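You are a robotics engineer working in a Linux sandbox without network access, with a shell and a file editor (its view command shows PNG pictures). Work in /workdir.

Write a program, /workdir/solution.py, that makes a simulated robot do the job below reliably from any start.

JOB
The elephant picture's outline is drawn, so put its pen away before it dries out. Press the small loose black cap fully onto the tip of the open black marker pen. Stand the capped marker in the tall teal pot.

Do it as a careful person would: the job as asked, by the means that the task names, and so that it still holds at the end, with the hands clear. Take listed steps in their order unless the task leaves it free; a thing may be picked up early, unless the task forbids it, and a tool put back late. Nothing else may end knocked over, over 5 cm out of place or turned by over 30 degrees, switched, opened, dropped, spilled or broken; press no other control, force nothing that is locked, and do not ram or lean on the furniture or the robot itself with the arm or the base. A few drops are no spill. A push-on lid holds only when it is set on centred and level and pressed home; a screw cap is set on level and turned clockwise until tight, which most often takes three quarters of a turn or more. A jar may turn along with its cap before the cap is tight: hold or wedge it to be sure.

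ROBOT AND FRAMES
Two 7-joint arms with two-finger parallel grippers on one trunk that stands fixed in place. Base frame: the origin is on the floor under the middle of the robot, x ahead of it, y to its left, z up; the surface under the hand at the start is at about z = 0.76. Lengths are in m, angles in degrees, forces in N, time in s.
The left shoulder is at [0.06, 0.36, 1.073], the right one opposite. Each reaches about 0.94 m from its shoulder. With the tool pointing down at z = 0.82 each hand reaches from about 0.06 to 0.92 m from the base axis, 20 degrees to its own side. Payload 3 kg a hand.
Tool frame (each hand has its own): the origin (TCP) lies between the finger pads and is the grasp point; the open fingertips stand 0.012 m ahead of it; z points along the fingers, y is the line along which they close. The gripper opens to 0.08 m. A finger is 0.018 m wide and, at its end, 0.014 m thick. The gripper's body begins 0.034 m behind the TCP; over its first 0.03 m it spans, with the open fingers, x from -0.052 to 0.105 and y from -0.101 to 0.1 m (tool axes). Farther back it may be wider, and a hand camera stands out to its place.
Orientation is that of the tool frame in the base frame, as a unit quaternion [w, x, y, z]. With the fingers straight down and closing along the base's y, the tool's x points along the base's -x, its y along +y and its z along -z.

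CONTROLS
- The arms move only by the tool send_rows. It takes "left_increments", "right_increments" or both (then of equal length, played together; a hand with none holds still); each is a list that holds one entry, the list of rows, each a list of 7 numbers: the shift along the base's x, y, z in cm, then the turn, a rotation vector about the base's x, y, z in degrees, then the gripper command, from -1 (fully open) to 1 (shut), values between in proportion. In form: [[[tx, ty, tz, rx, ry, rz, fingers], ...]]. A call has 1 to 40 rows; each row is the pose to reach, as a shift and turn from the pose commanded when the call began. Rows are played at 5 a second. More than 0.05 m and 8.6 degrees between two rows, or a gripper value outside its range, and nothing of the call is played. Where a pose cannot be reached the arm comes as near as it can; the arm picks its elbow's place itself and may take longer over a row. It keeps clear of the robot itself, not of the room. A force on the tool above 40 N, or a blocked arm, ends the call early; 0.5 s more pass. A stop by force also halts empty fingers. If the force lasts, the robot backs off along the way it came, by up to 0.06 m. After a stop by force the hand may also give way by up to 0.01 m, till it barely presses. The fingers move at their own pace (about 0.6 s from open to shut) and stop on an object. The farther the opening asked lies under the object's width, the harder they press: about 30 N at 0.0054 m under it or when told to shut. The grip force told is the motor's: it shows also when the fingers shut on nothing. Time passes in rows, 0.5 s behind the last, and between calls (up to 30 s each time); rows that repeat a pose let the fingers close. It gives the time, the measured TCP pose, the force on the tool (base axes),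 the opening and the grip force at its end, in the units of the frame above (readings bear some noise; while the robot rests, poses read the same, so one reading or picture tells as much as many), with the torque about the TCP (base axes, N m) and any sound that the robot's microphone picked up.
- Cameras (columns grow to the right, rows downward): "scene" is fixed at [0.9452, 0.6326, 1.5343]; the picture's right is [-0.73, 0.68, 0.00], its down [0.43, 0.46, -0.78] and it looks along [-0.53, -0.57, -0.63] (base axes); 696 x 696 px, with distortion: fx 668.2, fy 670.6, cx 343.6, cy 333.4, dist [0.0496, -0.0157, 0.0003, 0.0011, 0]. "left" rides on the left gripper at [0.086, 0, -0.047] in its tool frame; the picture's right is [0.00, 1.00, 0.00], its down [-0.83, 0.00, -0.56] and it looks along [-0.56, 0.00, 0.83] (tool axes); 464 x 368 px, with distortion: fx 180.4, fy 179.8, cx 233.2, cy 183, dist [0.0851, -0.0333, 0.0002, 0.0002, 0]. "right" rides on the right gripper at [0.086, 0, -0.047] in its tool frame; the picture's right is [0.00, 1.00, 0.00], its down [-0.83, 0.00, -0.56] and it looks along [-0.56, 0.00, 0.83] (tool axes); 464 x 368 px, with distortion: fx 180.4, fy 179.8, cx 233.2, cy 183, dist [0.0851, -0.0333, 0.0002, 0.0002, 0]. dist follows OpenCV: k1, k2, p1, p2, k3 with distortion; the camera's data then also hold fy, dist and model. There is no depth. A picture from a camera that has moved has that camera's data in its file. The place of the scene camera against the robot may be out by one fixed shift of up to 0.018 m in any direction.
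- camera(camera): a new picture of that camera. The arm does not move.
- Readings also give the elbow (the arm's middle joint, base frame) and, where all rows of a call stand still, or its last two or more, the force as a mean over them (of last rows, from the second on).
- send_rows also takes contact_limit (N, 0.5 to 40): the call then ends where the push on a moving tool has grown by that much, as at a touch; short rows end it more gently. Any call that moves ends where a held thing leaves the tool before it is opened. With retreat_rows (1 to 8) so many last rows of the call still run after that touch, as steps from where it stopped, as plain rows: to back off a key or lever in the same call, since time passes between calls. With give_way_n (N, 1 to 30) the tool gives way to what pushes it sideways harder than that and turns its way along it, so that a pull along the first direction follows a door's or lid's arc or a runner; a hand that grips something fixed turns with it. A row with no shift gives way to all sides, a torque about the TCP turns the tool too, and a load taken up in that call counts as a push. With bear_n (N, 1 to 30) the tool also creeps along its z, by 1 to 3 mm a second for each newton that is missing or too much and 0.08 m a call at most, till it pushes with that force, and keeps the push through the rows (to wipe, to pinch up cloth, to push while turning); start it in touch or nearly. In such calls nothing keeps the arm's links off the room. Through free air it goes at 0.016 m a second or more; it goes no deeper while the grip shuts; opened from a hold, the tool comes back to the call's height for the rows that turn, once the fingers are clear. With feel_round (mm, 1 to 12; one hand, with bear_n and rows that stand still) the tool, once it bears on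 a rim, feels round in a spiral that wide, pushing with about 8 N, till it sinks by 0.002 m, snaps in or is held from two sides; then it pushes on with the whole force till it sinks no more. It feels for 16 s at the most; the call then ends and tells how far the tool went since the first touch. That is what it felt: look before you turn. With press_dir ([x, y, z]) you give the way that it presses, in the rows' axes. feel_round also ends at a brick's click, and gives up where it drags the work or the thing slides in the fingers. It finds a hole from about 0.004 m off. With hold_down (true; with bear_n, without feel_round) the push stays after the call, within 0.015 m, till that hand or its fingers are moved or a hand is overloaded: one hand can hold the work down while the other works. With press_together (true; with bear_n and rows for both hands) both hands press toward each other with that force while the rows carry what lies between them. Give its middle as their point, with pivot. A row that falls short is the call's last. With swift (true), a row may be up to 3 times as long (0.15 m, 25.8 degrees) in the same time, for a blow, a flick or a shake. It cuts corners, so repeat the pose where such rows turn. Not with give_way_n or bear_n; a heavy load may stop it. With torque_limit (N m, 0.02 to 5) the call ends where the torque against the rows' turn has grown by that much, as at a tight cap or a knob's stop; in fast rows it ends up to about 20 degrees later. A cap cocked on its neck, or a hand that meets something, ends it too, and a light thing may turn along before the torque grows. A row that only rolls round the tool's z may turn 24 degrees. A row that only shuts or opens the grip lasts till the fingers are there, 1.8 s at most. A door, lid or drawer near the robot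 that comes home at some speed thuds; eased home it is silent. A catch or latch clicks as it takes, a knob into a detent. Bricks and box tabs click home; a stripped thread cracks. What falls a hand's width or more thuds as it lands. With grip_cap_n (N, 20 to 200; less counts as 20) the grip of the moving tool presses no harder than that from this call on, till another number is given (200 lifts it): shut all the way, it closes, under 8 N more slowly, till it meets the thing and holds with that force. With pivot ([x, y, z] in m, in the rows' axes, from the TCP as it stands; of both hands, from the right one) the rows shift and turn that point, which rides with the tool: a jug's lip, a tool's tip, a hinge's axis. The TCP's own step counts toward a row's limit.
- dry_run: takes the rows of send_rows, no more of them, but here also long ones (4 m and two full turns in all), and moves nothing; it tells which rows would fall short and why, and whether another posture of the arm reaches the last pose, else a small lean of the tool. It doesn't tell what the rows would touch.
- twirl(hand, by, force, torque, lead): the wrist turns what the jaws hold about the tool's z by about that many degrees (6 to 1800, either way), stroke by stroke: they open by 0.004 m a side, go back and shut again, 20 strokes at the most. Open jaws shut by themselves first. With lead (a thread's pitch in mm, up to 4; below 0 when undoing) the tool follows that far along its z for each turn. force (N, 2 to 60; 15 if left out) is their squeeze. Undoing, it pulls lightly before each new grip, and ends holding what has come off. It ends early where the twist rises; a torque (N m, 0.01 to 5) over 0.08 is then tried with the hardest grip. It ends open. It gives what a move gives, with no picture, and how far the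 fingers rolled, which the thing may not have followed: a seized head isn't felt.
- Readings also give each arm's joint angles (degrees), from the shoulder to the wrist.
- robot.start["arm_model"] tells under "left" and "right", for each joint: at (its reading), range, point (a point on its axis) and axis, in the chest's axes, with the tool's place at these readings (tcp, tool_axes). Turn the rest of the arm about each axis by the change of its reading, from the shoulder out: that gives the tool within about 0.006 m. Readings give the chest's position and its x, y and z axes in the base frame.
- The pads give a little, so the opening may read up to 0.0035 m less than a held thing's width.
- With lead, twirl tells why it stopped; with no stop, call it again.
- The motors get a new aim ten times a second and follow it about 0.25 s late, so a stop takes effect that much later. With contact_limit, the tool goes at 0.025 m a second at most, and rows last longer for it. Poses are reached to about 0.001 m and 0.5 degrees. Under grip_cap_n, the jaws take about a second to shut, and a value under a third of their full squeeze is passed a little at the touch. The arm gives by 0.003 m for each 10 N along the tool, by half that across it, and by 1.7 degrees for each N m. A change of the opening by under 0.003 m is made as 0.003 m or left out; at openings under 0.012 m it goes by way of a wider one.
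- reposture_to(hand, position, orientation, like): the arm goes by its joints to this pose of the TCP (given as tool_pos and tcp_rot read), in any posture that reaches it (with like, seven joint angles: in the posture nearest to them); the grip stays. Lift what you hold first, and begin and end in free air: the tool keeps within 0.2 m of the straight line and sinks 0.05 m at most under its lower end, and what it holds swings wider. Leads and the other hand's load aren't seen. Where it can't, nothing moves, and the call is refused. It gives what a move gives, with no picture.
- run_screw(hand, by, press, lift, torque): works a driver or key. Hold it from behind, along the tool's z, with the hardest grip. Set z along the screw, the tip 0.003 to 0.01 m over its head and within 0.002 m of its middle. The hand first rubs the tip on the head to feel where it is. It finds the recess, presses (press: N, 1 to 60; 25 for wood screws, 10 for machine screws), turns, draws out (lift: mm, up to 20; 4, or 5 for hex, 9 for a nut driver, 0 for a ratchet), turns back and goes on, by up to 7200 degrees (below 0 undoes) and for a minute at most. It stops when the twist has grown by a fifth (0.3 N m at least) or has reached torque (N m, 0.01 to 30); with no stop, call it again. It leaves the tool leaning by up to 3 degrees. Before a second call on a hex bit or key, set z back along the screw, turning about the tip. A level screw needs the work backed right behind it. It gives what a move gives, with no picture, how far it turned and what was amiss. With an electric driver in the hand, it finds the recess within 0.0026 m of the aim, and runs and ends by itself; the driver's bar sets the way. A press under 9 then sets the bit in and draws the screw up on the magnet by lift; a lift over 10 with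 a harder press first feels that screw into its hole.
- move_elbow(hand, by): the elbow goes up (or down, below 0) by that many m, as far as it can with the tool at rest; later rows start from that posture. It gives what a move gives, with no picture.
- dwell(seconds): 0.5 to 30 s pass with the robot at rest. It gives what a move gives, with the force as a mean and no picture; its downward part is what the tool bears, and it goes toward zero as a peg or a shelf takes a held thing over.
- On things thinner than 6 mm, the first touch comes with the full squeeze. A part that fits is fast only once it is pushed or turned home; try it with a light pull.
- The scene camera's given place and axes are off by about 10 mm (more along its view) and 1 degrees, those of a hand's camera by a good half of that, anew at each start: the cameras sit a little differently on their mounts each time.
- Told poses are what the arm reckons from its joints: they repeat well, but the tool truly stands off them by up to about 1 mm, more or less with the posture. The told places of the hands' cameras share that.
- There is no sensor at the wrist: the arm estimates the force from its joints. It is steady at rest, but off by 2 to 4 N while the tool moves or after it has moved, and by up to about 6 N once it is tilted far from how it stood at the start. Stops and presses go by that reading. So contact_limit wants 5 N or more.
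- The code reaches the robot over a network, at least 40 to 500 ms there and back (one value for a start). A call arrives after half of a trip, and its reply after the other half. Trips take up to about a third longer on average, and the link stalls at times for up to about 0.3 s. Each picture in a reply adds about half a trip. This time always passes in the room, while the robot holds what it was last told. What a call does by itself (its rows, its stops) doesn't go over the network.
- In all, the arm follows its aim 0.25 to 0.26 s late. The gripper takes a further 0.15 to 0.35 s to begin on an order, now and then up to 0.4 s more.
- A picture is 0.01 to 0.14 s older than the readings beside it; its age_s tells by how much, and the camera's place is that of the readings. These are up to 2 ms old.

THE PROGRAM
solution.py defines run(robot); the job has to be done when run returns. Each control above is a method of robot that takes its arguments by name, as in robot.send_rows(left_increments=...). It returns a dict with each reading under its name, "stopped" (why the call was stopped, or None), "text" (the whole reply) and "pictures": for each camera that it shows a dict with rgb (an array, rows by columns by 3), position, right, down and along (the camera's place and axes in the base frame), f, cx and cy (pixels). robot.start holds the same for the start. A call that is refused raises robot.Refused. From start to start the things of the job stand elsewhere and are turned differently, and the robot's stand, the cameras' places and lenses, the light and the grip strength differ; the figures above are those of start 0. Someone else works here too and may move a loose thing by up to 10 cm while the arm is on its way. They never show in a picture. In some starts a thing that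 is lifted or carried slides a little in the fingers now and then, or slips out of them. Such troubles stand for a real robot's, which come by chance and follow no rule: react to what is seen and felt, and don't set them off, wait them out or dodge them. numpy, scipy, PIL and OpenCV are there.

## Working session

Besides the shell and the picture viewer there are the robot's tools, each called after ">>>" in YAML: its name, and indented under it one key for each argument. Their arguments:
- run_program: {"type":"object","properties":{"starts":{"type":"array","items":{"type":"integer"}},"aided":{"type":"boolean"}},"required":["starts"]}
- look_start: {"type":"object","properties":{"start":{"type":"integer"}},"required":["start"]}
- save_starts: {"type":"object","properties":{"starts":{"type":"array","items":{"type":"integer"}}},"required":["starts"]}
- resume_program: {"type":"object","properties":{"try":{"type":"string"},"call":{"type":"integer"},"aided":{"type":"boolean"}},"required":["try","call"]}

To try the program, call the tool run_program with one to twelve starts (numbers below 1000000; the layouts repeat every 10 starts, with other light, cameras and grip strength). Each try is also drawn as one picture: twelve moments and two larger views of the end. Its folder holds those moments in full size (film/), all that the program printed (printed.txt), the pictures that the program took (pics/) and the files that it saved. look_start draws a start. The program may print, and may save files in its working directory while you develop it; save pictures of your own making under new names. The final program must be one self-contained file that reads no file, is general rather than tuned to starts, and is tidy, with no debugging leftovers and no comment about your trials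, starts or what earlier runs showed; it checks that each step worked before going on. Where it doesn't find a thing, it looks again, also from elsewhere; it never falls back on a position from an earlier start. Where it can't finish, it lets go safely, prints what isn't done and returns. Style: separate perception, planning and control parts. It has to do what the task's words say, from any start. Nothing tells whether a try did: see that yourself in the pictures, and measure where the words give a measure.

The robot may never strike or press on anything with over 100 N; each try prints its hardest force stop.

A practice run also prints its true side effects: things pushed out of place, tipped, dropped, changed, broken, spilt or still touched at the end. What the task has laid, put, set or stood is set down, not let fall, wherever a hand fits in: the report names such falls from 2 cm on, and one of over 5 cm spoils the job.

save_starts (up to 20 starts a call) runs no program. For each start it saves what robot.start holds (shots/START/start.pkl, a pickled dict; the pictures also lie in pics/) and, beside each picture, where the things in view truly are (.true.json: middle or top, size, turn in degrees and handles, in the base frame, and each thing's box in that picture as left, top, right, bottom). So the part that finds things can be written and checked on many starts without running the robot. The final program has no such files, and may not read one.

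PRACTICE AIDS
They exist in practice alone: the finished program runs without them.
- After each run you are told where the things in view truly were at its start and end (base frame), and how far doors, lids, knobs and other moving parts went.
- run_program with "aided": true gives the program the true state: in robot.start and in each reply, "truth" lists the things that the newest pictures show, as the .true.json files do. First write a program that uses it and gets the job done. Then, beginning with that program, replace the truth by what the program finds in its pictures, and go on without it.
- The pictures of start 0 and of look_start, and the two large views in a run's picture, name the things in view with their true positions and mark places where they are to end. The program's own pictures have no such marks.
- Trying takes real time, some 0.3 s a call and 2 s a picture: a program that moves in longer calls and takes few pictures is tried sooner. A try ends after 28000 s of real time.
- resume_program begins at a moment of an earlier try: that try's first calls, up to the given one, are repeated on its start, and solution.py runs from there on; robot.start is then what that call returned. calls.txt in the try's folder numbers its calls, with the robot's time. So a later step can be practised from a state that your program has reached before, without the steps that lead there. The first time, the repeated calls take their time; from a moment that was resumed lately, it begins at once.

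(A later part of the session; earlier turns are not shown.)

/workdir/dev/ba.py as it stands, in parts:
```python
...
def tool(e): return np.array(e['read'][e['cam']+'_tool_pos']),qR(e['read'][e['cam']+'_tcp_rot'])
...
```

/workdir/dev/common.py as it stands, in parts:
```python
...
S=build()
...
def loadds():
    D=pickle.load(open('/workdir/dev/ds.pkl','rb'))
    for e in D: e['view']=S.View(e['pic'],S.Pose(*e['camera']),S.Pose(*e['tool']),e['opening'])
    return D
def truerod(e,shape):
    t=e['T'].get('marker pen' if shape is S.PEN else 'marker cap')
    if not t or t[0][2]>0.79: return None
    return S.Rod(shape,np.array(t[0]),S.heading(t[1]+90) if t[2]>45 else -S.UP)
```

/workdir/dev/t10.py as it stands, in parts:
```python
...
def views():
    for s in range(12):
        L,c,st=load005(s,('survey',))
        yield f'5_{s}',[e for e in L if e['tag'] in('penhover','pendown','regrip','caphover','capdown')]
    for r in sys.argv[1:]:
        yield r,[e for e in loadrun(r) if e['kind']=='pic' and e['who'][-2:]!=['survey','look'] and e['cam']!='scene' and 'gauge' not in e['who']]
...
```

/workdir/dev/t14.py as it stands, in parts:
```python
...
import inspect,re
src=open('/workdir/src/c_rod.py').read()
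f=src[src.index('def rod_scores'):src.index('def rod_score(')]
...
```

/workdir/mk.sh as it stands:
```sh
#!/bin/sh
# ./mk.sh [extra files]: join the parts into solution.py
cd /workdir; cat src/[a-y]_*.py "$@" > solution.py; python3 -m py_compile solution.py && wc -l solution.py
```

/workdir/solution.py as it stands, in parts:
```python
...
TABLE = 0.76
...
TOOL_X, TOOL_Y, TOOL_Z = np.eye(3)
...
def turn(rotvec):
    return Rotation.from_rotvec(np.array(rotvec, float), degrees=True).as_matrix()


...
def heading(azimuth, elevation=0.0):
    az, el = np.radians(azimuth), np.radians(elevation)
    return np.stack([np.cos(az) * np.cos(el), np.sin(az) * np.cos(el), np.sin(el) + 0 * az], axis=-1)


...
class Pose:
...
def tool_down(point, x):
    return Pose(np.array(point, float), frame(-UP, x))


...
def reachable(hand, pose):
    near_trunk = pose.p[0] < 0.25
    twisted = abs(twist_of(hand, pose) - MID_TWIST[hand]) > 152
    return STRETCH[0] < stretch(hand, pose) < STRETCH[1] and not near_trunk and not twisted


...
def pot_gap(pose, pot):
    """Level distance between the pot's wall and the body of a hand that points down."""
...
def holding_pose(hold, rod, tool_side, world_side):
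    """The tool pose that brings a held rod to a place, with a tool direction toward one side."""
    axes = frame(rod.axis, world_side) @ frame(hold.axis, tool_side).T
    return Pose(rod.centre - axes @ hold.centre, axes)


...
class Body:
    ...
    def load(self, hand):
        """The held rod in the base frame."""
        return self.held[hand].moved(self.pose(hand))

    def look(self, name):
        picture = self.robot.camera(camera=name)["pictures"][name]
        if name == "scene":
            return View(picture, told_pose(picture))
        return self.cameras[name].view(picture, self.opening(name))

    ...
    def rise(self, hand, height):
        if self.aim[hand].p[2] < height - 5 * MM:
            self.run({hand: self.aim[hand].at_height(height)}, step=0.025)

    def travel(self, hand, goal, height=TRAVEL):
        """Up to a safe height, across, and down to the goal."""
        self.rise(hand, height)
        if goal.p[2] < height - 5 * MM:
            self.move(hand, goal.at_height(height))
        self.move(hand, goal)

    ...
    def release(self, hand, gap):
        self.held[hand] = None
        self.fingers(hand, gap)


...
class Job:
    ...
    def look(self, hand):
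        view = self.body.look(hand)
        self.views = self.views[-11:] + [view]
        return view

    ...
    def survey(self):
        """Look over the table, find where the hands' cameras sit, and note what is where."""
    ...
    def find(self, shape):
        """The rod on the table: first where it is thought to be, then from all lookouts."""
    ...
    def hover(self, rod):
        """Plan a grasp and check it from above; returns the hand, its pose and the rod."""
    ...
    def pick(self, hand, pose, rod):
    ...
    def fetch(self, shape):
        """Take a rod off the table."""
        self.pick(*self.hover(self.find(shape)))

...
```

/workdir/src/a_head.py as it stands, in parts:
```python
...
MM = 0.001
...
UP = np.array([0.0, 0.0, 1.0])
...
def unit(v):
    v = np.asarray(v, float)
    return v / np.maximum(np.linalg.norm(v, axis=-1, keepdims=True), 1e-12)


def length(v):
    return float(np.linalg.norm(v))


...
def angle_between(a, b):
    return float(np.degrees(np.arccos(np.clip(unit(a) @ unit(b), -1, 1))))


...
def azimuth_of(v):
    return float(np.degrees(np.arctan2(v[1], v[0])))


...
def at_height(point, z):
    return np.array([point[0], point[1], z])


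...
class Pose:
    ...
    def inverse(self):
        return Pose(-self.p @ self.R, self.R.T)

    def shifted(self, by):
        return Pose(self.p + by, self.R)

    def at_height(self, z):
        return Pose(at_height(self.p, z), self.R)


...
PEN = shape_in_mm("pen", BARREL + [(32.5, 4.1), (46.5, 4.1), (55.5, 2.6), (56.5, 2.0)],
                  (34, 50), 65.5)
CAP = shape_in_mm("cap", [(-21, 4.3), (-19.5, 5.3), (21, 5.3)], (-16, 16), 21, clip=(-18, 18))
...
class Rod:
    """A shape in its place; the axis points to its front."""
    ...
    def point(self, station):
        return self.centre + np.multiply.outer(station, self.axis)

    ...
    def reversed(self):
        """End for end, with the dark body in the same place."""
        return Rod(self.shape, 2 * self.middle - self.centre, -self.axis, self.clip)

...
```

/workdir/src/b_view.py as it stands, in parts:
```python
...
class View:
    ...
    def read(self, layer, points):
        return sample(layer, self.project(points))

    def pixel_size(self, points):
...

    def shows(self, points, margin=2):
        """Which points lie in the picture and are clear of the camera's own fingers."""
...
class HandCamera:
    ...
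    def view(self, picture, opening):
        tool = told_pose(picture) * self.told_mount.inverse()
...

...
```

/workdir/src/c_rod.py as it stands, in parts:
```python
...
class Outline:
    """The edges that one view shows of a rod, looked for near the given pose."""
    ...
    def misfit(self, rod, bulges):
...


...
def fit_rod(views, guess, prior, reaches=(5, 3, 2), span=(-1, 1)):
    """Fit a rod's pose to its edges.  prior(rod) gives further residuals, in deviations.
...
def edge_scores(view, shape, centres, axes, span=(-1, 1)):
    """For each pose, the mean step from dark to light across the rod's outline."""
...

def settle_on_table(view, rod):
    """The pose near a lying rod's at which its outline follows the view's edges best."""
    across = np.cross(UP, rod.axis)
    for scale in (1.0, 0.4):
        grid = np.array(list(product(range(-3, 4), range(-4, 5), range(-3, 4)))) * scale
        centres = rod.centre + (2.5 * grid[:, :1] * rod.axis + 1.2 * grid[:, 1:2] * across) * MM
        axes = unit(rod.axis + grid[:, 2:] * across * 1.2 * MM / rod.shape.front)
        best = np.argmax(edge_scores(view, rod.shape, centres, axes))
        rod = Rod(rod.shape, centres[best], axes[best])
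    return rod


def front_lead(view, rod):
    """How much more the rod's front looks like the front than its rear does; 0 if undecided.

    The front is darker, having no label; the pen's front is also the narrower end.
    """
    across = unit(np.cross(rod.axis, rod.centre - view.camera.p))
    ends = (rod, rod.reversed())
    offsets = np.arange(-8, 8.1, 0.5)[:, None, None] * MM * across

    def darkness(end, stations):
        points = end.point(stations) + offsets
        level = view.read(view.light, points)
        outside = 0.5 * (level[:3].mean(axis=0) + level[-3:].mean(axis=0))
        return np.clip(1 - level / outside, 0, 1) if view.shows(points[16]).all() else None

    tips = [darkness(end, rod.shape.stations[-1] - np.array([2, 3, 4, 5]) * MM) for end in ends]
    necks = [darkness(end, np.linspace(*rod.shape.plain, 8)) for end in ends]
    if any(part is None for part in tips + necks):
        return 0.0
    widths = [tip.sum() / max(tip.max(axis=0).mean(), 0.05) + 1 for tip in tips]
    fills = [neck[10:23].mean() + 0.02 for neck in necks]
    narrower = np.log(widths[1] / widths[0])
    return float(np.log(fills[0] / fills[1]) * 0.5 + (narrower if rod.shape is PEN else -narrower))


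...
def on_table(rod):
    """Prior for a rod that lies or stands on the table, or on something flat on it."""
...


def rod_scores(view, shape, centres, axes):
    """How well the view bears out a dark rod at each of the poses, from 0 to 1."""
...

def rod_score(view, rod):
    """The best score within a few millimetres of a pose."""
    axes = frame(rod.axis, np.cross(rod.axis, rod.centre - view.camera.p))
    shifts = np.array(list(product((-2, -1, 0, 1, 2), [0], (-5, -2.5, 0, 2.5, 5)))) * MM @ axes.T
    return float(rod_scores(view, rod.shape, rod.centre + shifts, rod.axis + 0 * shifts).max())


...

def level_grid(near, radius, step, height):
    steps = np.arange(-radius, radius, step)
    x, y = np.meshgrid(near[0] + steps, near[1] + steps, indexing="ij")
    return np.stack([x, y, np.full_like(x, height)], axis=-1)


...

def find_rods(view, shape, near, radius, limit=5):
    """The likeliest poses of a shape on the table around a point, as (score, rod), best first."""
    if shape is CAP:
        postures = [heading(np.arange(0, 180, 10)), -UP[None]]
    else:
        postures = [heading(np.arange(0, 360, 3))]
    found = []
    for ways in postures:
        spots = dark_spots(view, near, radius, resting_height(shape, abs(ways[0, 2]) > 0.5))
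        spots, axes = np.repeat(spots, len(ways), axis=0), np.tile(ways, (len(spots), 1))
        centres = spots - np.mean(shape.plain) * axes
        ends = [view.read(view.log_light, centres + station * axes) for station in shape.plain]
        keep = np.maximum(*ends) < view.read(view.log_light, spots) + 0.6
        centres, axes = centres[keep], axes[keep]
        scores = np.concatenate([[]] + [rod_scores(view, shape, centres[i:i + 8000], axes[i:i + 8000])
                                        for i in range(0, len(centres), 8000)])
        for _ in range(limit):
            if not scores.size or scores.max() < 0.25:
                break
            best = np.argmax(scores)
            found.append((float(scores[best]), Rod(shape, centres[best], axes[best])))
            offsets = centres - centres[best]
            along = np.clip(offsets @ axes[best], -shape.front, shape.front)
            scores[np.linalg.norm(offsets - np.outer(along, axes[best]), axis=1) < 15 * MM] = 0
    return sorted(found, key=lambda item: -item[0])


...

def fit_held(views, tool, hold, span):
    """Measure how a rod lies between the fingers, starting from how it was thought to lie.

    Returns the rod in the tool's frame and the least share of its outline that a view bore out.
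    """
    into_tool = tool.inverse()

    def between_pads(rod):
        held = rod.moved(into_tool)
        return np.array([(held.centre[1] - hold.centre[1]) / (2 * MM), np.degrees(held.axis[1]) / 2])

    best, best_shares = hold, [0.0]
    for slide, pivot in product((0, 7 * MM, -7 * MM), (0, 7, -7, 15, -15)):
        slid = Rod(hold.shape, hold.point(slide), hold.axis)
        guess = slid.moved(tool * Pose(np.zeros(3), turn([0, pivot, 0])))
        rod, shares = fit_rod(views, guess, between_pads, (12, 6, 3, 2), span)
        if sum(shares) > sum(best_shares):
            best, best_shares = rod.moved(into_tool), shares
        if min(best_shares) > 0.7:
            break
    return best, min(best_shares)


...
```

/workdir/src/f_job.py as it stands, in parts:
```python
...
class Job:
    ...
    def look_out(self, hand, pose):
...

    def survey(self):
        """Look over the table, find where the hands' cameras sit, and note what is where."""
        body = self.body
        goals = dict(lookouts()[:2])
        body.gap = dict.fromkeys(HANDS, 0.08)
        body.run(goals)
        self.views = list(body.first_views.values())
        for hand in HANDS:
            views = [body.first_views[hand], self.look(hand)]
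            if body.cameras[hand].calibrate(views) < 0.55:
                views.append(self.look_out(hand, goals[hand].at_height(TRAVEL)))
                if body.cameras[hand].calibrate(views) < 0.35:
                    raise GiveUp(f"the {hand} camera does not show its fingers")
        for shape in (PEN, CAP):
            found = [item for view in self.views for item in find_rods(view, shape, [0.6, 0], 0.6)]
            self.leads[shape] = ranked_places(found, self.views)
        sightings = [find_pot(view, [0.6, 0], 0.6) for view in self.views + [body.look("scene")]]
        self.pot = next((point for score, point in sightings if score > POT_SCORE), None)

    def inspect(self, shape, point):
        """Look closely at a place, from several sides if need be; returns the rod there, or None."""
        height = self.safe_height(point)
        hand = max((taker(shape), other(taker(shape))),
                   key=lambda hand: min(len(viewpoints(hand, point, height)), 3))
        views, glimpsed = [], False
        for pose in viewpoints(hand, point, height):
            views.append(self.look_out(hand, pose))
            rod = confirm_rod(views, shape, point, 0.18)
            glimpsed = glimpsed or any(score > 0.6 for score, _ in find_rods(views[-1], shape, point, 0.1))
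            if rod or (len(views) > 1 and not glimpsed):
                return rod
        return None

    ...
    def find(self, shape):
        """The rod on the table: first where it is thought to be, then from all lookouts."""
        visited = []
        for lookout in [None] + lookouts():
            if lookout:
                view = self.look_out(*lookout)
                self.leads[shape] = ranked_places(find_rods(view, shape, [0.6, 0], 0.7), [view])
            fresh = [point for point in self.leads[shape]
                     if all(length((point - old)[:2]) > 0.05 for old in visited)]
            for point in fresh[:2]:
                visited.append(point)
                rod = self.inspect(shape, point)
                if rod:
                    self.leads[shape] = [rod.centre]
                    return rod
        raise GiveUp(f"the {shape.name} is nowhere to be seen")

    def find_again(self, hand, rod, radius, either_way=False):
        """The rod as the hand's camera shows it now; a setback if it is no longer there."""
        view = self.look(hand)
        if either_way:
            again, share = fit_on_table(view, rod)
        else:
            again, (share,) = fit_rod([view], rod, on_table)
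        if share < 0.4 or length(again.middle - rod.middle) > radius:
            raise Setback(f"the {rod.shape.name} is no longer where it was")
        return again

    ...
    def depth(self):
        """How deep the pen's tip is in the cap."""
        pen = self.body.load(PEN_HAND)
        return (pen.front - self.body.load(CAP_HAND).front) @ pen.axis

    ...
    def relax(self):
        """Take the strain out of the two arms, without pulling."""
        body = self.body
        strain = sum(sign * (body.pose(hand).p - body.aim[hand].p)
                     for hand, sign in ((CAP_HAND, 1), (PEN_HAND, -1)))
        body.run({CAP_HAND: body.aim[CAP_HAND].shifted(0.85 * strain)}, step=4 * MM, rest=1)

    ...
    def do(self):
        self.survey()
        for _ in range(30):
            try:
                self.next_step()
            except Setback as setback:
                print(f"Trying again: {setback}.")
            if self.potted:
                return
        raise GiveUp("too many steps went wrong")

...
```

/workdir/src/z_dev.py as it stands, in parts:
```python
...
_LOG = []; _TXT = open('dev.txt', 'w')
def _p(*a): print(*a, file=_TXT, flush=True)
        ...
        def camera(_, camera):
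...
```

View /tmp/m.png

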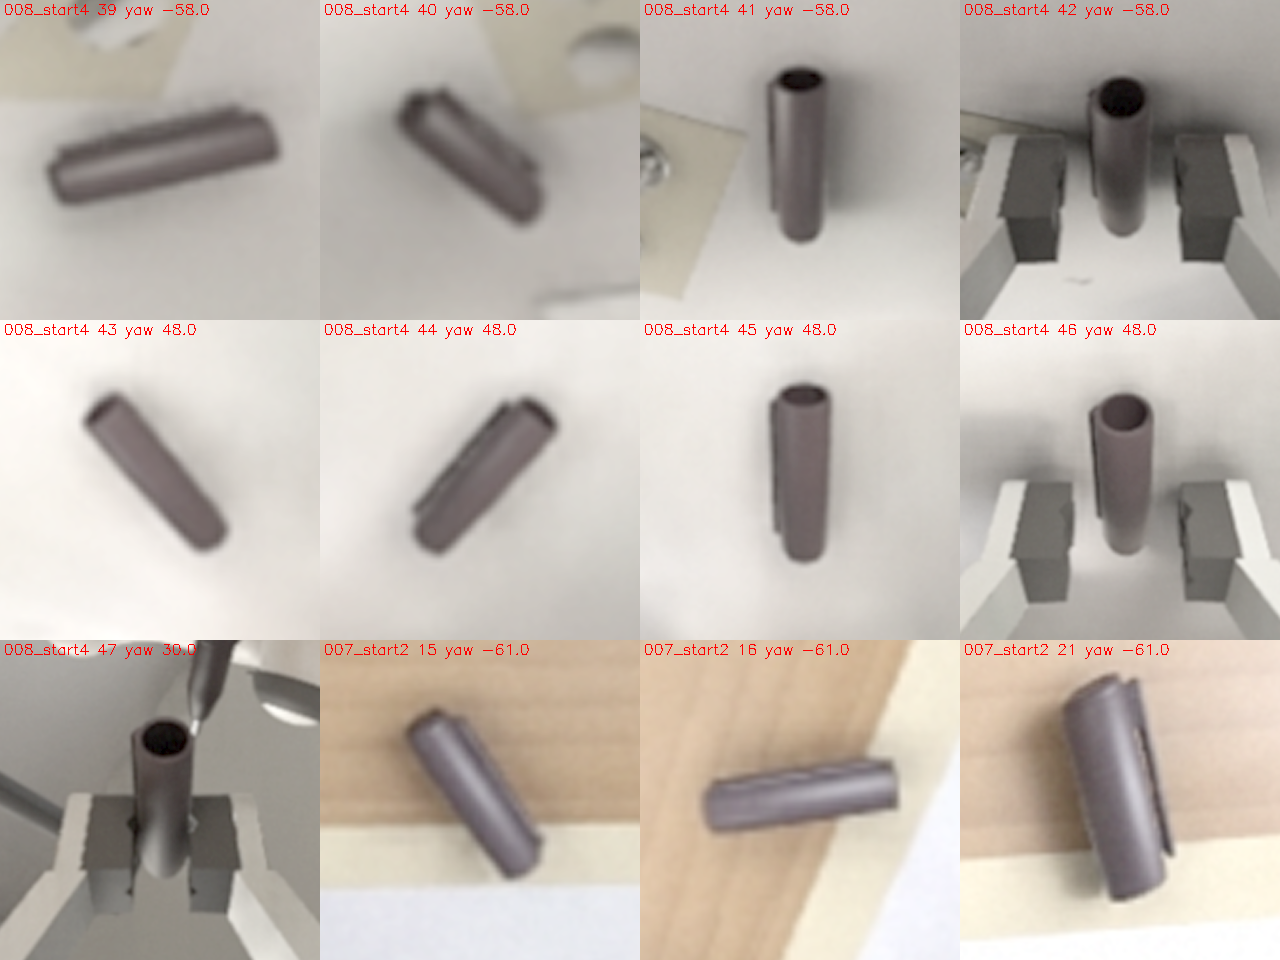

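```bash
cd /workdir && python3 - <<'E'
def sub(f,a,b):
    s=open(f).read(); assert s.count(a)==1,(f,a,s.count(a)); open(f,'w').write(s.replace(a,b))
def between(f,a,b,new):
    s=open(f).read(); i=s.index(a); j=s.index(b,i); open(f,'w').write(s[:i]+new+s[j:])
f='src/c_rod.py'
between(f,'def settle_on_table','def front_lead','''def settle_on_table(view, rod):
    """The pose near a rod's at which its outline follows the view's edges best."""
    along = unit(at_height(rod.centre - view.camera.p, 0)) if rod.upright else rod.axis
    across = np.cross(UP, along)
    for scale in (1.0, 0.4):
        turns = [0] if rod.upright else range(-3, 4)
        grid = np.array(list(product(range(-4, 5), range(-4, 5), turns))) * scale
        centres = rod.centre + (2.5 * grid[:, :1] * along + 1.2 * grid[:, 1:2] * across) * MM
        axes = unit(rod.axis + grid[:, 2:] * across * 1.2 * MM / rod.shape.front)
        best = np.argmax(edge_scores(view, rod.shape, centres, axes))
        rod = Rod(rod.shape, centres[best], axes[best])
    return rod


''')
between(f,'def rod_score(view','def level_grid','''def likeness(view, rod):
    """How well a fitted rod agrees with the view in outline, colour and size, from 0 to 1."""
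    shape, pixel = rod.shape, float(view.pixel_size(rod.centre))
    first, last = shape.stations[0], shape.stations[-1]
    sight = unit(rod.centre - view.camera.p)
    across = unit(np.cross(rod.axis, sight))

    def band(layer, stations, offsets):
        sideways = np.multiply.outer(np.array(offsets) * MM, across)
        return view.read(layer, rod.point(stations) + sideways[:, None])

    def darkness(stations):
        core = band(view.log_light, stations, np.linspace(-2.5, 2.5, 5)).mean(axis=0)
        beside = band(view.log_light, stations, [-8 - pixel / MM, 8 + pixel / MM]).min(axis=0)
        return np.mean((beside - core) * view.shows(rod.point(stations)))

    body, plain = np.arange(first + 4 * MM, last - 3 * MM, 2 * MM), np.linspace(*shape.plain, 16)
    colour = np.sort(band(view.paint, body, [-2.5, 0, 2.5]).max(axis=0))[-5]
    mottle = np.ptp(np.median(band(view.log_light, plain, np.linspace(-3, 3, 5)), axis=0))
    slant = abs(sight @ rod.axis)
    past = (max(shape.radii) * slant + pixel + np.array([2, 4, 6]) * MM) / np.sqrt(1.01 - slant ** 2)
    overhang = max(darkness(first - past), darkness(last + past)) / max(darkness(plain), 0.2)

    outline = Outline(view, rod, np.zeros(2), 2 + 3 * MM / pixel, (body[0], body[-1]))
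    flanks = slice(0, 2 * len(outline.stations))
    narrower = outline.misfit(rod, np.zeros(2))[flanks].reshape(2, -1).sum(axis=0) * pixel / MM
    both = outline.found[flanks].reshape(2, -1).all(axis=0)
    narrower = np.percentile(narrower[both], 30) if both.sum() > 3 else np.inf

    shifts = np.array([a * across + b * rod.axis
                       for a, b in product(range(-2, 3), (-5, -2.5, 0, 2.5, 5))]) * MM
    return float(rod_scores(view, shape, rod.centre + shifts, rod.axis + 0 * shifts).max()
                 * np.interp(colour, [0.25, 0.5], [1, 0.1])
                 * np.interp(overhang, [0.35, 0.8], [1, 0.1])
                 * np.interp(narrower, [1.2, 2.8], [1, 0.3])
                 * np.interp(mottle * (shape is not PEN), [0.45, 0.8], [1, 0.3]))


''')
between(f,'def find_rods','    if shape is CAP:','''def guess_rods(view, shape, near, radius):
    """Rough poses on the table around a point at which the view may show a shape."""
''')
between(f,'''        for _ in range(limit):''','def fit_held','''        scores[abs((unit(centres - view.camera.p) * axes).sum(axis=1)) > 0.95] = 0
        for _ in range(5):
            if not scores.size or scores.max() < 0.3:
                break
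            best = np.argmax(scores)
            yield Rod(shape, centres[best], axes[best])
            offsets = centres - centres[best]
            along = np.clip(offsets @ axes[best], -shape.front, shape.front)
            scores[np.linalg.norm(offsets - np.outer(along, axes[best]), axis=1) < 15 * MM] = 0


def fit_on_table(view, guess):
    """The rod near a guess in one view, the right way round, as (quality, rod)."""
    rod = settle_on_table(view, guess)
    if rod.shape is not CAP and front_lead(view, rod) < 0:
        rod = settle_on_table(view, rod.reversed())
    rod, (share,) = fit_rod([view], rod, on_table, (3, 2))
    return share * likeness(view, rod), rod


def find_rods(view, shape, near, radius):
    """What looks like the shape on the table around a point, as (quality, rod), best first."""
    found = [fit_on_table(view, guess) for guess in guess_rods(view, shape, near, radius)]
    return sorted((item for item in found if item[0] > 0.3), key=lambda item: -item[0])


def ranked_places(views, shape):
    """The distinct places at which the shape may be, those that most views agree on first."""
    found = [item for view in views for item in find_rods(view, shape, [0.6, 0], 0.65)]

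    def support(rod):
        return sum(quality ** 2 for quality, fellow in found
                   if length(fellow.middle - rod.middle) < 12 * MM and fellow.upright == rod.upright)

    places = []
    for rod in sorted((rod for _, rod in found), key=support, reverse=True):
        if all(length(rod.centre - better) > 0.05 for better in places):
            places.append(rod.centre)
    return places


def confirm_rod(views, found):
    """Of the rods found in the last of these close views, the one that is surely there, or None.

    One view cannot tell a standing cap from a lying one, so an earlier view has to agree.
    """
    confirmed = []
    for quality, rod in found:
        whole = views[-1].shows(rod.point(np.array([rod.shape.stations[0], rod.shape.front]))).all()
        if rod.shape is not CAP:
            confirmed.append((quality * whole, rod))
            continue
        for pair in product(views[:-1], views[-1:]):
            agreed, shares = fit_rod(pair, rod, on_table)
            qualities = [share * likeness(view, agreed) for view, share in zip(pair, shares)]
            if whole and np.all(abs(on_table(agreed)) < 4):
                confirmed.append((np.sqrt(np.prod(qualities)), agreed))
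    quality, rod = max(confirmed, key=lambda item: item[0], default=(0, None))
    return rod if quality > 0.5 else None


''')
sub(f,'''    found = []
    for ways in postures:''','''    for ways in postures:''')
sub(f,'''        return np.array([(held.centre[1] - hold.centre[1]) / (2 * MM), np.degrees(held.axis[1]) / 2])
''','''        moved = held.point(grip) - hold.point(grip)
        slide = moved @ hold.axis
        return np.r_[(moved - slide * hold.axis) / (2 * MM), slide / (6 * MM),
                     np.degrees(held.axis[1]) / 2]
''')
sub(f,'''    into_tool = tool.inverse()

    def between_pads''','''    into_tool, grip = tool.inverse(), -hold.centre @ hold.axis

    def between_pads''')
f='src/f_job.py'
sub(f,'''            found = [item for view in self.views for item in find_rods(view, shape, [0.6, 0], 0.6)]
            self.leads[shape] = ranked_places(found, self.views)''','''            self.leads[shape] = ranked_places(self.views, shape)''')
between(f,'''            rod = confirm_rod(views, shape''','''            if rod or''','''            found = find_rods(views[-1], shape, point, 0.18)
            rod, glimpsed = confirm_rod(views, found), glimpsed or bool(found)
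''')
sub(f,'''                view = self.look_out(*lookout)
                self.leads[shape] = ranked_places(find_rods(view, shape, [0.6, 0], 0.7), [view])''','''                self.leads[shape] = ranked_places([self.look_out(*lookout)], shape)''')
sub(f,'''            again, share = fit_on_table(view, rod)
        else:
            again, (share,) = fit_rod([view], rod, on_table)
        if share < 0.4''','''            quality, again = fit_on_table(view, rod)
        else:
            again, (quality,) = fit_rod([view], rod, on_table)
        if quality < 0.35''')
sub(f,'shifted(0.85 * strain)','shifted(0.6 * strain)')
sub(f,'''        return (pen.front - self''','''        return (pen.point(PEN.front) - self''')
sub(f,'for _ in range(30):','for _ in range(DEV_STEPS):')
open('src/z_dev.py','a').write('DEV_STEPS = 12\n')
E
cd dev; cat > t23.py <<'E'
from common import *
from multiprocessing import Pool
D=loadds()
def work(s):
    E=[e for e in D if e['run']==f'5_{s}']; out=[f'{s}']
    V=[e['view'] for e in E[:4]]
    for shape in (S.PEN,S.CAP):
        T=truerod(E[3],shape); t=time.time(); P=S.ranked_places(V,shape)
        out.append(f"{shape.name} {[int(np.linalg.norm(p-T.centre)*1000) for p in P]} {time.time()-t:.1f}s")
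        H=[e['view'] for e in (E[4:6] if shape is S.PEN else E[6:8])]
        r=S.confirm_rod(H,S.find_rods(H[-1],shape,T.centre,0.18)); out.append(r and f"{np.linalg.norm(r.centre-T.centre)*1000:.0f},{S.angle_between(r.axis,T.axis):.0f}"+('' if r.clip is None else f' clip {S.azimuth_of(r.clip)%180:.0f}'))
    return out
with Pool(2) as p:
    for o in p.map(work,range(12)): print(*o)
E
OMP_NUM_THREADS=1 python3 t23.py
```

```text
0 pen [3] 4.6s 1,0 cap [1, 587, 221, 573] 1.7s 1,0 clip 67
1 pen [2] 3.7s 1,1 cap [1, 222, 212, 441] 1.7s 2,0 clip 63
2 pen [4] 4.1s 1,0 cap [2, 581, 256, 216] 1.7s 1,0 clip 66
3 pen [2] 3.8s 1,0 cap [1, 542] 1.8s 2,0 clip 63
4 pen [3] 4.6s 1,0 cap [3, 570] 1.8s 0,0 clip 65
5 pen [3] 4.2s None cap [1, 582] 1.6s 2,0 clip 67
6 pen [3] 5.0s 1,0 cap [3, 217, 217, 573, 174] 1.8s 1,0 clip 65
7 pen [6] 3.4s 1,1 cap [3, 584] 1.6s 2,0 clip 68
8 pen [5] 4.3s 1,1 cap [2, 210, 219] 1.7s 1,0 clip 69
9 pen [2] 3.5s 1,1 cap [2] 1.6s 1,0 clip 64
10 pen [3] 4.3s 1,0 cap [0, 580, 220] 1.7s 1,0 clip 61
11 pen [4, 166] 3.7s 1,0 cap [2, 542, 448, 209] 1.7s 1,0 clip 62
```

```bash
cd /workdir && ./mk.sh src/z_dev.py
```

```text
1591 solution.py
```

>>> run_program:
  starts: [0,1,3,5]
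  aided: true

```text
start 0: the program ran to its end; ended at 143 s after 91 calls; force stops 0; side effects: none; picture: runs/009_start0/film.png
truly, at the start (base frame, m): marker pen middle [0.743, -0.079, 0.765], turned 75.0 degrees; brush pot middle [0.413, 0.37, 0.81], turned -8.0 degrees; paint jar middle [0.758, -0.127, 0.779], turned -118.0 degrees; marker cap middle [0.57, -0.039, 0.781], turned -90.0 degrees; blank board middle [0.68, 0.36, 0.762], turned -97.0 degrees; paint jar lid middle [0.772, -0.177, 0.77], turned -90.0 degrees; elephant picture middle [0.731, -0.221, 0.762], turned -107.0 degrees; paint jar lid middle [0.879, -0.186, 0.795], turned -104.0 degrees; marker cap middle [0.642, 0.484, 0.766], turned 85.0 degrees; paint jar lid middle [0.897, -0.124, 0.795], turned -91.0 degrees; paint jar lid middle [0.888, -0.062, 0.795], turned -78.0 degrees; flat paintbrush middle [0.668, -0.303, 0.767], turned 45.0 degrees; blue marker pen middle [0.695, 0.48, 0.766], turned 85.0 degrees; marker cap middle [0.632, 0.51, 0.766], turned 92.0 degrees; paint jar lid middle [0.879, 0.0, 0.795], turned -115.0 degrees; stick-on mirror middle [0.632, 0.119, 0.762], turned -90.0 degrees
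truly, at the end (base frame, m): marker pen middle [0.429, 0.359, 0.83], turned 125.0 degrees; brush pot middle [0.413, 0.37, 0.81], turned -8.0 degrees; marker cap middle [0.439, 0.351, 0.881], turned -13.0 degrees; tape roll middle [0.63, -0.387, 0.763], turned 96.0 degrees; eraser middle [0.62, -0.5, 0.766], turned -65.0 degrees; marker cap middle [0.642, 0.484, 0.766], turned 85.0 degrees; marker cap middle [0.632, 0.51, 0.766], turned 92.0 degrees; blank board middle [0.68, 0.36, 0.762], turned -97.0 degrees; flat paintbrush middle [0.668, -0.303, 0.767], turned 45.0 degrees; blue marker pen middle [0.695, 0.48, 0.766], turned 85.0 degrees; red marker pen middle [0.685, 0.512, 0.766], turned 92.0 degrees; pencil middle [0.734, -0.392, 0.763], turned -14.0 degrees; mixing cup middle [0.75, -0.445, 0.776], turned -90.0 degrees; elephant picture middle [0.731, -0.221, 0.762], turned -107.0 degrees; dryer switch middle [0.776, -0.635, 0.81], slid to -0.0 (shut 0.0, open 0.016); rinsing glass middle [0.85, -0.455, 0.803], turned -90.0 degrees
truly, parts that move: dryer switch slides from 0 (shut) to 16 (open) mm: -0 at the start, -0 to -0 on the way, -0 at the end
Done: the capped marker stands in the teal pot.

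start 1: the program ran to its end; ended at 138 s after 92 calls; force stops 0; side effects: none; picture: runs/009_start1/film.png
truly, at the start (base frame, m): marker pen middle [0.743, -0.13, 0.765], turned 75.0 degrees; brush pot middle [0.516, 0.341, 0.81], turned 19.0 degrees; marker cap middle [0.57, -0.089, 0.781], turned -90.0 degrees; paint jar middle [0.757, -0.177, 0.779], turned -118.0 degrees; elephant picture middle [0.731, -0.271, 0.762], turned -107.0 degrees; paint jar lid middle [0.772, -0.227, 0.77], turned -90.0 degrees; flat paintbrush middle [0.668, -0.354, 0.767], turned 45.0 degrees; paint jar lid middle [0.879, -0.236, 0.795], turned -104.0 degrees; paint jar lid middle [0.897, -0.174, 0.795], turned -91.0 degrees; paint jar lid middle [0.888, -0.112, 0.795], turned -78.0 degrees; paint jar lid middle [0.888, -0.298, 0.795], turned -67.0 degrees; paint jar middle [0.879, -0.236, 0.779], turned -104.0 degrees; stick-on mirror middle [0.641, 0.025, 0.762], turned -90.0 degrees; paint jar lid middle [0.879, -0.05, 0.795], turned -115.0 degrees; paint jar middle [0.897, -0.174, 0.779], turned -91.0 degrees; stick-on mirror middle [0.668, 0.031, 0.762], turned -90.0 degrees
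truly, at the end (base frame, m): marker pen middle [0.529, 0.328, 0.83], turned 119.0 degrees; brush pot middle [0.516, 0.341, 0.81], turned 19.0 degrees; marker cap middle [0.54, 0.318, 0.881], turned -18.0 degrees; tape roll middle [0.63, -0.437, 0.763], turned 96.0 degrees; marker cap middle [0.632, 0.46, 0.766], turned 92.0 degrees; marker cap middle [0.642, 0.434, 0.766], turned 85.0 degrees; eraser middle [0.62, -0.55, 0.766], turned -65.0 degrees; flat paintbrush middle [0.668, -0.354, 0.767], turned 45.0 degrees; red marker pen middle [0.685, 0.462, 0.766], turned 92.0 degrees; blue marker pen middle [0.695, 0.43, 0.766], turned 85.0 degrees; blank board middle [0.68, 0.31, 0.762], turned -97.0 degrees; pencil middle [0.734, -0.442, 0.763], turned -14.0 degrees; mixing cup middle [0.75, -0.495, 0.776], turned -90.0 degrees; elephant picture middle [0.731, -0.271, 0.762], turned -107.0 degrees; paint jar lid middle [0.772, -0.227, 0.77], turned -90.0 degrees; rinsing glass middle [0.85, -0.505, 0.803], turned -90.0 degrees
Done: the capped marker stands in the teal pot.

start 3: the program ran to its end; ended at 165 s after 88 calls; force stops 0; side effects: none; picture: runs/009_start3/film.png
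truly, at the start (base frame, m): marker pen middle [0.743, -0.13, 0.765], turned 75.0 degrees; brush pot middle [0.514, 0.216, 0.81], turned -124.0 degrees; marker cap middle [0.57, -0.089, 0.781], turned -90.0 degrees; paint jar middle [0.757, -0.177, 0.779], turned -118.0 degrees; blank board middle [0.68, 0.31, 0.762], turned -97.0 degrees; elephant picture middle [0.731, -0.271, 0.762], turned -107.0 degrees; paint jar lid middle [0.772, -0.227, 0.77], turned -90.0 degrees; flat paintbrush middle [0.668, -0.354, 0.767], turned 45.0 degrees; stick-on mirror middle [0.632, 0.068, 0.762], turned -90.0 degrees; stick-on mirror middle [0.659, 0.074, 0.762], turned -90.0 degrees
truly, at the end (base frame, m): marker pen middle [0.526, 0.201, 0.83], turned 104.0 degrees; brush pot middle [0.514, 0.216, 0.81], turned -124.0 degrees; marker cap middle [0.533, 0.189, 0.881], turned -32.0 degrees; tape roll middle [0.63, -0.437, 0.763], turned 96.0 degrees; marker cap middle [0.632, 0.46, 0.766], turned 92.0 degrees; marker cap middle [0.642, 0.434, 0.766], turned 85.0 degrees; eraser middle [0.62, -0.55, 0.766], turned -65.0 degrees; flat paintbrush middle [0.668, -0.354, 0.767], turned 45.0 degrees; red marker pen middle [0.685, 0.462, 0.766], turned 92.0 degrees; blue marker pen middle [0.695, 0.43, 0.766], turned 85.0 degrees; blank board middle [0.68, 0.31, 0.762], turned -97.0 degrees; pencil middle [0.734, -0.442, 0.763], turned -14.0 degrees; mixing cup middle [0.75, -0.495, 0.776], turned -90.0 degrees; elephant picture middle [0.731, -0.271, 0.762], turned -107.0 degrees; paint jar lid middle [0.772, -0.227, 0.77], turned -90.0 degrees; rinsing glass middle [0.85, -0.505, 0.803], turned -90.0 degrees
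Done: the capped marker stands in the teal pot.

start 5: the program ran to its end; ended at 174 s after 109 calls; force stops 0; side effects: none; picture: runs/009_start5/film.png
truly, at the start (base frame, m): marker pen middle [0.743, -0.08, 0.765], turned 75.0 degrees; brush pot middle [0.495, 0.188, 0.81], turned 116.0 degrees; stick-on mirror middle [0.632, 0.118, 0.762], turned -90.0 degrees; stick-on mirror middle [0.659, 0.124, 0.762], turned -90.0 degrees; backing card middle [0.65, 0.1, 0.76], turned -78.0 degrees; stick-on mirror middle [0.641, 0.075, 0.762], turned -90.0 degrees; marker cap middle [0.57, -0.039, 0.781], turned -90.0 degrees; stick-on mirror middle [0.668, 0.081, 0.762], turned -90.0 degrees; flat paintbrush middle [0.668, -0.304, 0.767], turned 45.0 degrees; tape roll middle [0.63, -0.387, 0.763], turned 96.0 degrees; elephant picture middle [0.731, -0.221, 0.762], turned -107.0 degrees; blank board middle [0.68, 0.36, 0.762], turned -97.0 degrees
truly, at the end (base frame, m): marker pen middle [0.503, 0.17, 0.83], turned 103.0 degrees; brush pot middle [0.495, 0.188, 0.81], turned 116.0 degrees; tape roll middle [0.63, -0.387, 0.763], turned 96.0 degrees; eraser middle [0.62, -0.5, 0.766], turned -65.0 degrees; marker cap middle [0.642, 0.484, 0.766], turned 85.0 degrees; marker cap middle [0.632, 0.51, 0.766], turned 92.0 degrees; marker cap middle [0.509, 0.158, 0.881], turned -38.0 degrees; blank board middle [0.68, 0.36, 0.762], turned -97.0 degrees; flat paintbrush middle [0.668, -0.304, 0.767], turned 45.0 degrees; blue marker pen middle [0.695, 0.48, 0.766], turned 85.0 degrees; pencil middle [0.734, -0.392, 0.763], turned -14.0 degrees; mixing cup middle [0.75, -0.445, 0.776], turned -90.0 degrees; elephant picture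 middle [0.731, -0.221, 0.762], turned -107.0 degrees; dryer switch middle [0.776, -0.635, 0.81], slid to -0.0 (shut 0.0, open 0.016); rinsing glass middle [0.85, -0.455, 0.803], turned -90.0 degrees; craft dryer middle [0.769, -0.633, 0.783], turned 160.0 degrees
truly, parts that move: dryer switch slides from 0 (shut) to 16 (open) mm: -0 at the start, -0 to -0 on the way, -0 at the end
Trying again: the cap slipped out of the fingers.
Done: the capped marker stands in the teal pot.
```

```bash
cd /workdir; cut -c1-200 runs/009_start0/dev.txt
```

```text
/workdir/runs/009_start0
[0.0] > survey
[2.0] < survey (([0.4, 0.4, 0.9]), {'pen': ([[742. , -76.3, 764.3]]), 'cap': ([[ 569.7,-37.5,780.8], [ 689.7, -613.8,765.4], [ 784.2,-91.3,765.2], [ 725.3,513. ,765.1]]), 'capped marker': ([], dtype=f
[2.0] > inspect pen [742.  -76.3 764.3]
[14.6] < inspect pen [743.8 -79.8 764.7] ax [-55.2  15.2   0.2]
[14.6] > hover
[17.7] < hover ('right', 'pen [744.  -79.9 764.4] ax [-55.2  15.3   0.2]', 'yaw', 165)
[17.7] > pick right
   call 23.1 ['right'] dict_keys(['contact_limit']) stopped in row 7 (right hand): the force on the tool changed by as much as was asked; the  [] [array([740.3, -78.6, 772.4])]
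[27.0] < pick [('pen [-3.7 -0.   9.3] ax [57.3 -0.  -0.3]', 0.0093)]
   call 34.3 ['right'] dict_keys(['contact_limit']) stopped in row 7 (right hand): the force on the tool changed by as much as was asked; the  [] [array([676.5,  -1.9, 773.4])]
[37.3] > inspect pen [680.    0.  764.8]
[41.5] < inspect pen [679.4   0.2 764.9] ax [-49.7 -28.4   0.2]
[41.5] > hover
[44.5] < hover ('right', 'pen [679.2   0.  765.2] ax [-49.6 -28.6   0.3]', 'yaw', -150)
[44.5] > pick right
   call 49.8 ['right'] dict_keys(['contact_limit']) stopped in row 6 (right hand): the force on the tool changed by as much as was asked; the  [] [array([698.1,  10.8, 772.4])]
[53.6] < pick [('pen [21.7  0.   8.5] ax [57.3  0.  -0.1]', 0.0093)]
[53.6] > inspect cap [569.7 -37.5 780.8]
[66.4] < inspect cap [569.8 -39.9 779.6] ax [  0.4  -0.  -57.3]
[66.4] > hover
[71.5] < hover ('left', 'cap [570.  -39.3 780.5] ax [  0.1  -0.1 -57.3]', 'yaw', 60)
[71.5] > pick left
[78.7] < pick [('cap [-0.1 -0.   8.5] ax [-0.2  0.  57.3]', 0.0114), ('pen [21.7  0.   8.5] ax [57.3  0.  -0.1]', 0.0093)]
[78.7] > meet
[84.2] > gauge
   fit_held pen [21.7  0.   8.5] ax [57.3  0.  -0.1] -> pen [21.3  0.1  8.6] ax [57.3 -0.3  0. ] 0.84
   fit_held cap [-0.1 -0.   8.5] ax [-0.2  0.  57.3] -> cap [-0.1 -0.   8.8] ax [-0.1  0.2 57.3] 1.0
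[88.4] < gauge ['cap [-0.1 -0.   8.8] ax [-0.1  0.2 57.3]', 'pen [21.3  0.1  8.6] ax [57.3 -0.3  0. ]']
[88.4] > slide_on
   call 92.6 ['left'] dict_keys(['contact_limit']) stopped in row 12 (left hand): the force on the tool changed by as much as was asked; the  [] [array([575.8, -47.1, 966.2])]
   call 111.0 ['left'] dict_keys(['bear_n', 'feel_round', 'press_dir'])  [] [array([583.8, -54.7, 952.4])]
[111.0] < slide_on False depth 34.0 F 8.8 -5.2 grip 30.1 29.8
[111.0] > press
   call 113.8 ['left'] dict_keys([])  ['heard: snap'] [array([585.9, -57.1, 950.3])]
[113.8] < press True depth 34.9 F 14.8 -13.1 grip 29.7 29.7
[113.8] > relax
[115.0] < relax None depth 35.1 F 6.3 -5.4 grip 30.0 29.7
[115.0] > pass_on
[120.4] > stand_in_pot
[120.4] > measure_marker
   fit_held capped marker [-0.1  0.1 61.8] ax [  0.1  -0.2 -57.3] -> capped marker [ 2.2 -0.2 54.7] ax [ -0.2   0.  -57.3] 1.0
[124.2] < measure_marker capped marker [ 2.2 -0.2 54.7] ax [ -0.2   0.  -57.3]
[124.2] > locate_pot
[127.6] < locate_pot [412. 370. 860.]
   call 135.1 ['left'] dict_keys(['contact_limit']) stopped in row 4 (left hand): the force on the tool changed by as much as was asked; the c [] [array([414.8, 370.4, 891.9])]
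[139.1] > check_marker
   in_pot 0.78
[140.2] < check_marker True
```

View /workdir/runs/009_start5/film.png

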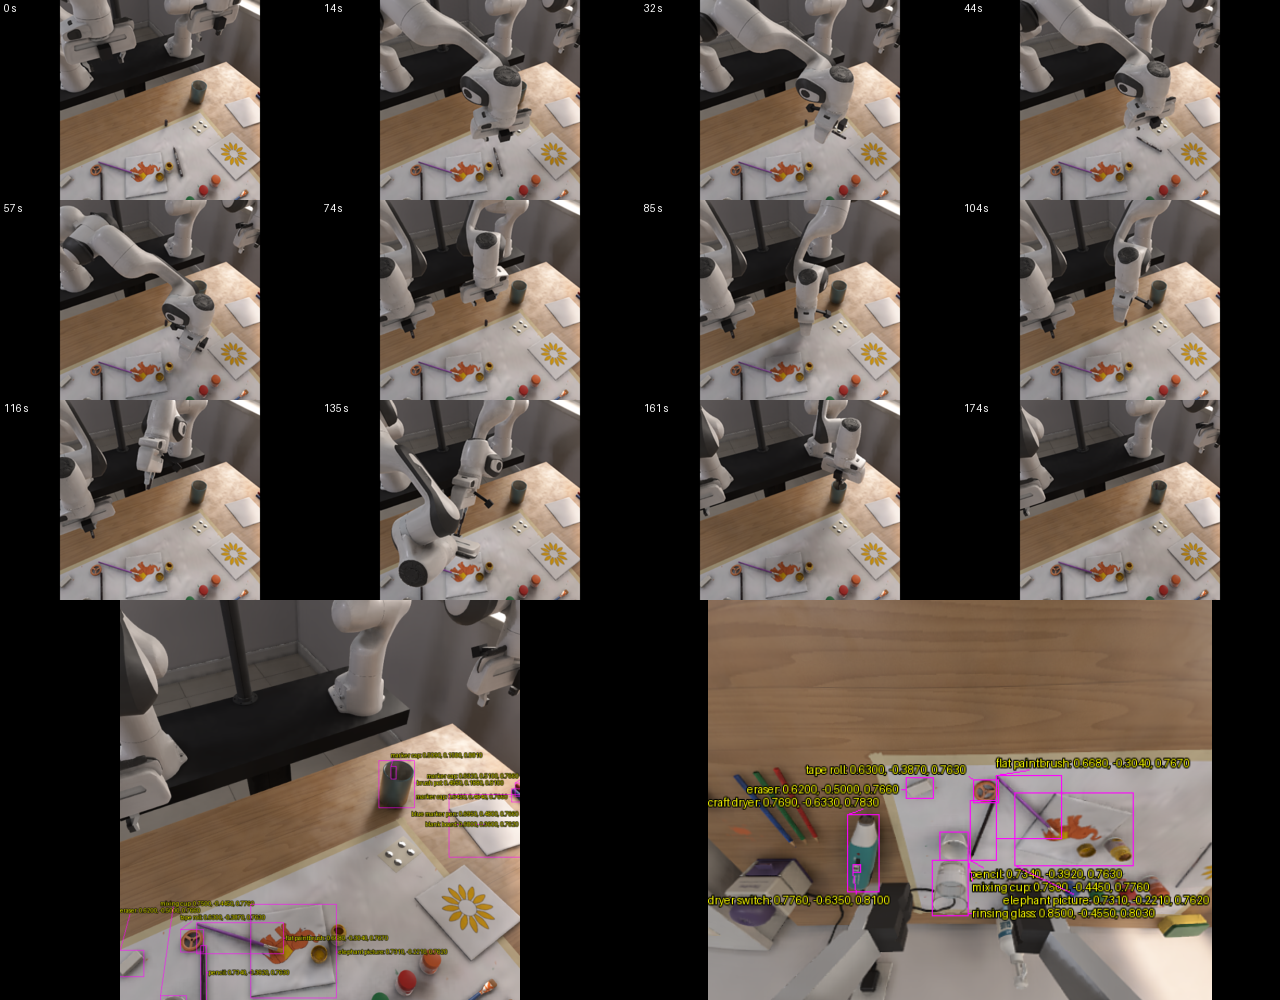

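```bash
cd /workdir && cat > dev/sum.sh <<'E'
#!/bin/sh
# short view of runs' logs
for d in "$@"; do echo "== $d"; grep -E "! |fit_held|< slide_on|< press|< relax|bear_n|in_pot |heard|FAULT|< inspect None" runs/$d/dev.txt | sed -e 's/dict_keys//; s/array//g; s/  */ /g' | cut -c1-170; done
E
chmod +x dev/sum.sh; dev/sum.sh 009_start1 009_start3 009_start5; grep -c "" runs/009_start5/dev.txt; grep "> inspect\|< pick" runs/009_start5/dev.txt | cut -c1-150
```

```text
== 009_start1
 fit_held pen [20.8 -0. 8. ] ax [57.3 0. -0.1] -> pen [20. 0.1 11.5] ax [57.3 0.3 0.9] 0.88
 fit_held cap [-0.2 -0. 9. ] ax [ 0. -0. 57.3] -> cap [1.1 0.1 9.5] ax [ 0.7 -0.1 57.3] 1.0
 call 104.4 ['left'] (['bear_n', 'feel_round', 'press_dir']) stopped in row 10 (left hand): it sank and bears again, or is held from two sides; the com [] [([582.9, -52.8
[104.4] < slide_on False depth 32.8 F 3.1 -0.2 grip 41.5 41.2
 call 108.2 ['left'] ([]) ['heard: snap'] [([585.1, -56. , 948.4])]
[108.2] < press True depth 34.0 F 11.5 -9.1 grip 40.8 40.6
[109.4] < relax None depth 34.1 F 0.4 0.5 grip 41.1 41.0
 fit_held capped marker [ 1.8 -0. 62.5] ax [ -0.7 0.1 -57.3] -> capped marker [ 3. -0.2 56.7] ax [ -0.3 0.3 -57.3] 1.0
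 in_pot 0.9
== 009_start3
 fit_held pen [22.3 0. 8.5] ax [57.3 0. -0.2] -> pen [21.7 -0.1 8.1] ax [57.3 -0.2 0.1] 0.91
 fit_held cap [ 0.1 -0. 10.1] ax [-0.2 0. 57.3] -> cap [-0.3 -0.1 10.2] ax [ 0.8 0.1 57.3] 0.76
 call 125.7 ['left'] (['bear_n', 'feel_round', 'press_dir']) stopped in row 10 (left hand): it sank and bears again, or is held from two sides; the com ['heard: snap'] [(
[125.7] < slide_on True depth 34.6 F 1.6 0.5 grip 32.3 32.6
[127.0] < relax None depth 34.6 F -3.3 4.0 grip 32.2 31.8
 fit_held capped marker [ 0.4 0.1 63.2] ax [ -0.8 -0.1 -57.3] -> capped marker [ 2.9 -0.1 53.6] ax [ -1.4 -0.1 -57.3] 0.99
 in_pot 0.95
== 009_start5
[88.9] ! pick: the cap slipped out of the fingers
 fit_held pen [20.6 0. 8.9] ax [57.3 0. -0.2] -> pen [19. -0.3 12.2] ax [57.2 -0.6 2.7] 0.92
 fit_held cap [ 0.2 -0. 9.8] ax [ 0.1 -0. 57.3] -> cap [ 4.1 -0.1 9.1] ax [ 0.3 -0.2 57.3] 1.0
 call 135.3 ['left'] (['bear_n', 'feel_round', 'press_dir']) stopped in row 10 (left hand): it sank and bears again, or is held from two sides; the com [] [([ 598.9, -163
[135.3] < slide_on False depth 32.6 F -0.2 0.5 grip 35.8 36.3
 call 139.8 ['left'] ([]) ['heard: snap'] [([ 601.1, -166.9, 946.2])]
[139.8] < press True depth 34.3 F 7.7 -7.1 grip 35.5 35.8
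[141.1] < relax None depth 33.9 F -2.3 1.6 grip 36.2 36.0
 fit_held capped marker [ 4.4 -0.3 62.1] ax [ -0.3 0.2 -57.3] -> capped marker [ 5.4 -0.4 54.9] ax [ 0.7 0.1 -57.3] 0.98
 in_pot 0.97
56
[1.4] > inspect pen [746.6 -79.4 764.6]
[29.7] < pick [('pen [-3.7  0.   9.2] ax [57.3 -0.  -0.2]', 0.0092)]
[40.3] > inspect pen [700.    0.  764.8]
[58.7] < pick [('pen [20.6  0.   8.9] ax [57.3  0.  -0.2]', 0.0092)]
[58.7] > inspect cap [571.4 -39.5 780.9]
[88.9] > inspect cap [569.  -40.8 862.1]
[113.1] < pick [('cap [ 0.2 -0.   9.8] ax [ 0.1 -0.  57.3]', 0.011), ('pen [20.6  0.   8.9] ax [57.3  0.  -0.2]', 0.0092)]
```

```bash
cd /workdir && cp solution.py dev/solution_009.py && cat > src/z_mouth.py <<'E'
def _run(robot):
    rng = np.random.default_rng(int(os.getcwd().split('start')[-1]))
    job = Job(robot); b = job.body; job.survey(); job.fetch(CAP)
    p = b.aim['left']; spot = np.array([0.55, p.p[1] - 0.02, TABLE + 0.05])
    b.travel('left', Pose(spot, p.R @ turn([0, -35, 0])), 0.86); b.release('left', 0.04); b.rise('left', 0.88)
    for k in range(3):
        rod = job.find(CAP)
        if rod.upright: _p('standing'); return
        for ang in (0, 90, 180):
            x = turn(ang * UP) @ rod.axis
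            for back, h in ((0.0, 0.068), (0.009, 0.020), (-0.025, 0.035)):
                pose = tool_down(at_height(rod.centre - back * x, TABLE + h), x)
                if (ang == 90) != (back < 0) or not reachable('left', pose): continue
                b.gap['left'] = 0.03
                b.travel('left', pose, TABLE + 0.07); job.look('left'); _LOG[-1]['tag'] = (ang, h); _LOG[-1]['rod'] = (rod.centre, rod.axis)
        if k == 2: return
        job.pick(*job.hover(rod))
        job.look('left'); _LOG[-1]['tag'] = 'held'; _LOG[-1]['rod'] = (b.load('left').centre, b.load('left').axis)
        new = Rod(CAP, np.array([rng.uniform(0.50, 0.66), rng.uniform(-0.03, 0.03) + rod.centre[1] * 0.5 - 0.02, TABLE + 0.0053]), heading(rng.uniform(0, 250)))
        pose = holding_pose(b.held['left'], new, TOOL_Z, -UP)
        if pot_gap(pose, job.pot) < 0.04: new.centre[1] -= 0.08; new.centre[0] = 0.53; pose = holding_pose(b.held['left'], new, TOOL_Z, -UP)
        b.travel('left', pose.shifted(0.004 * UP), 0.87); b.release('left', 0.024); b.rise('left', 0.87); job.leads[CAP] = [new.centre]
E
./mk.sh src/z_dev.py src/z_mouth.py
```

```text
1613 solution.py
```

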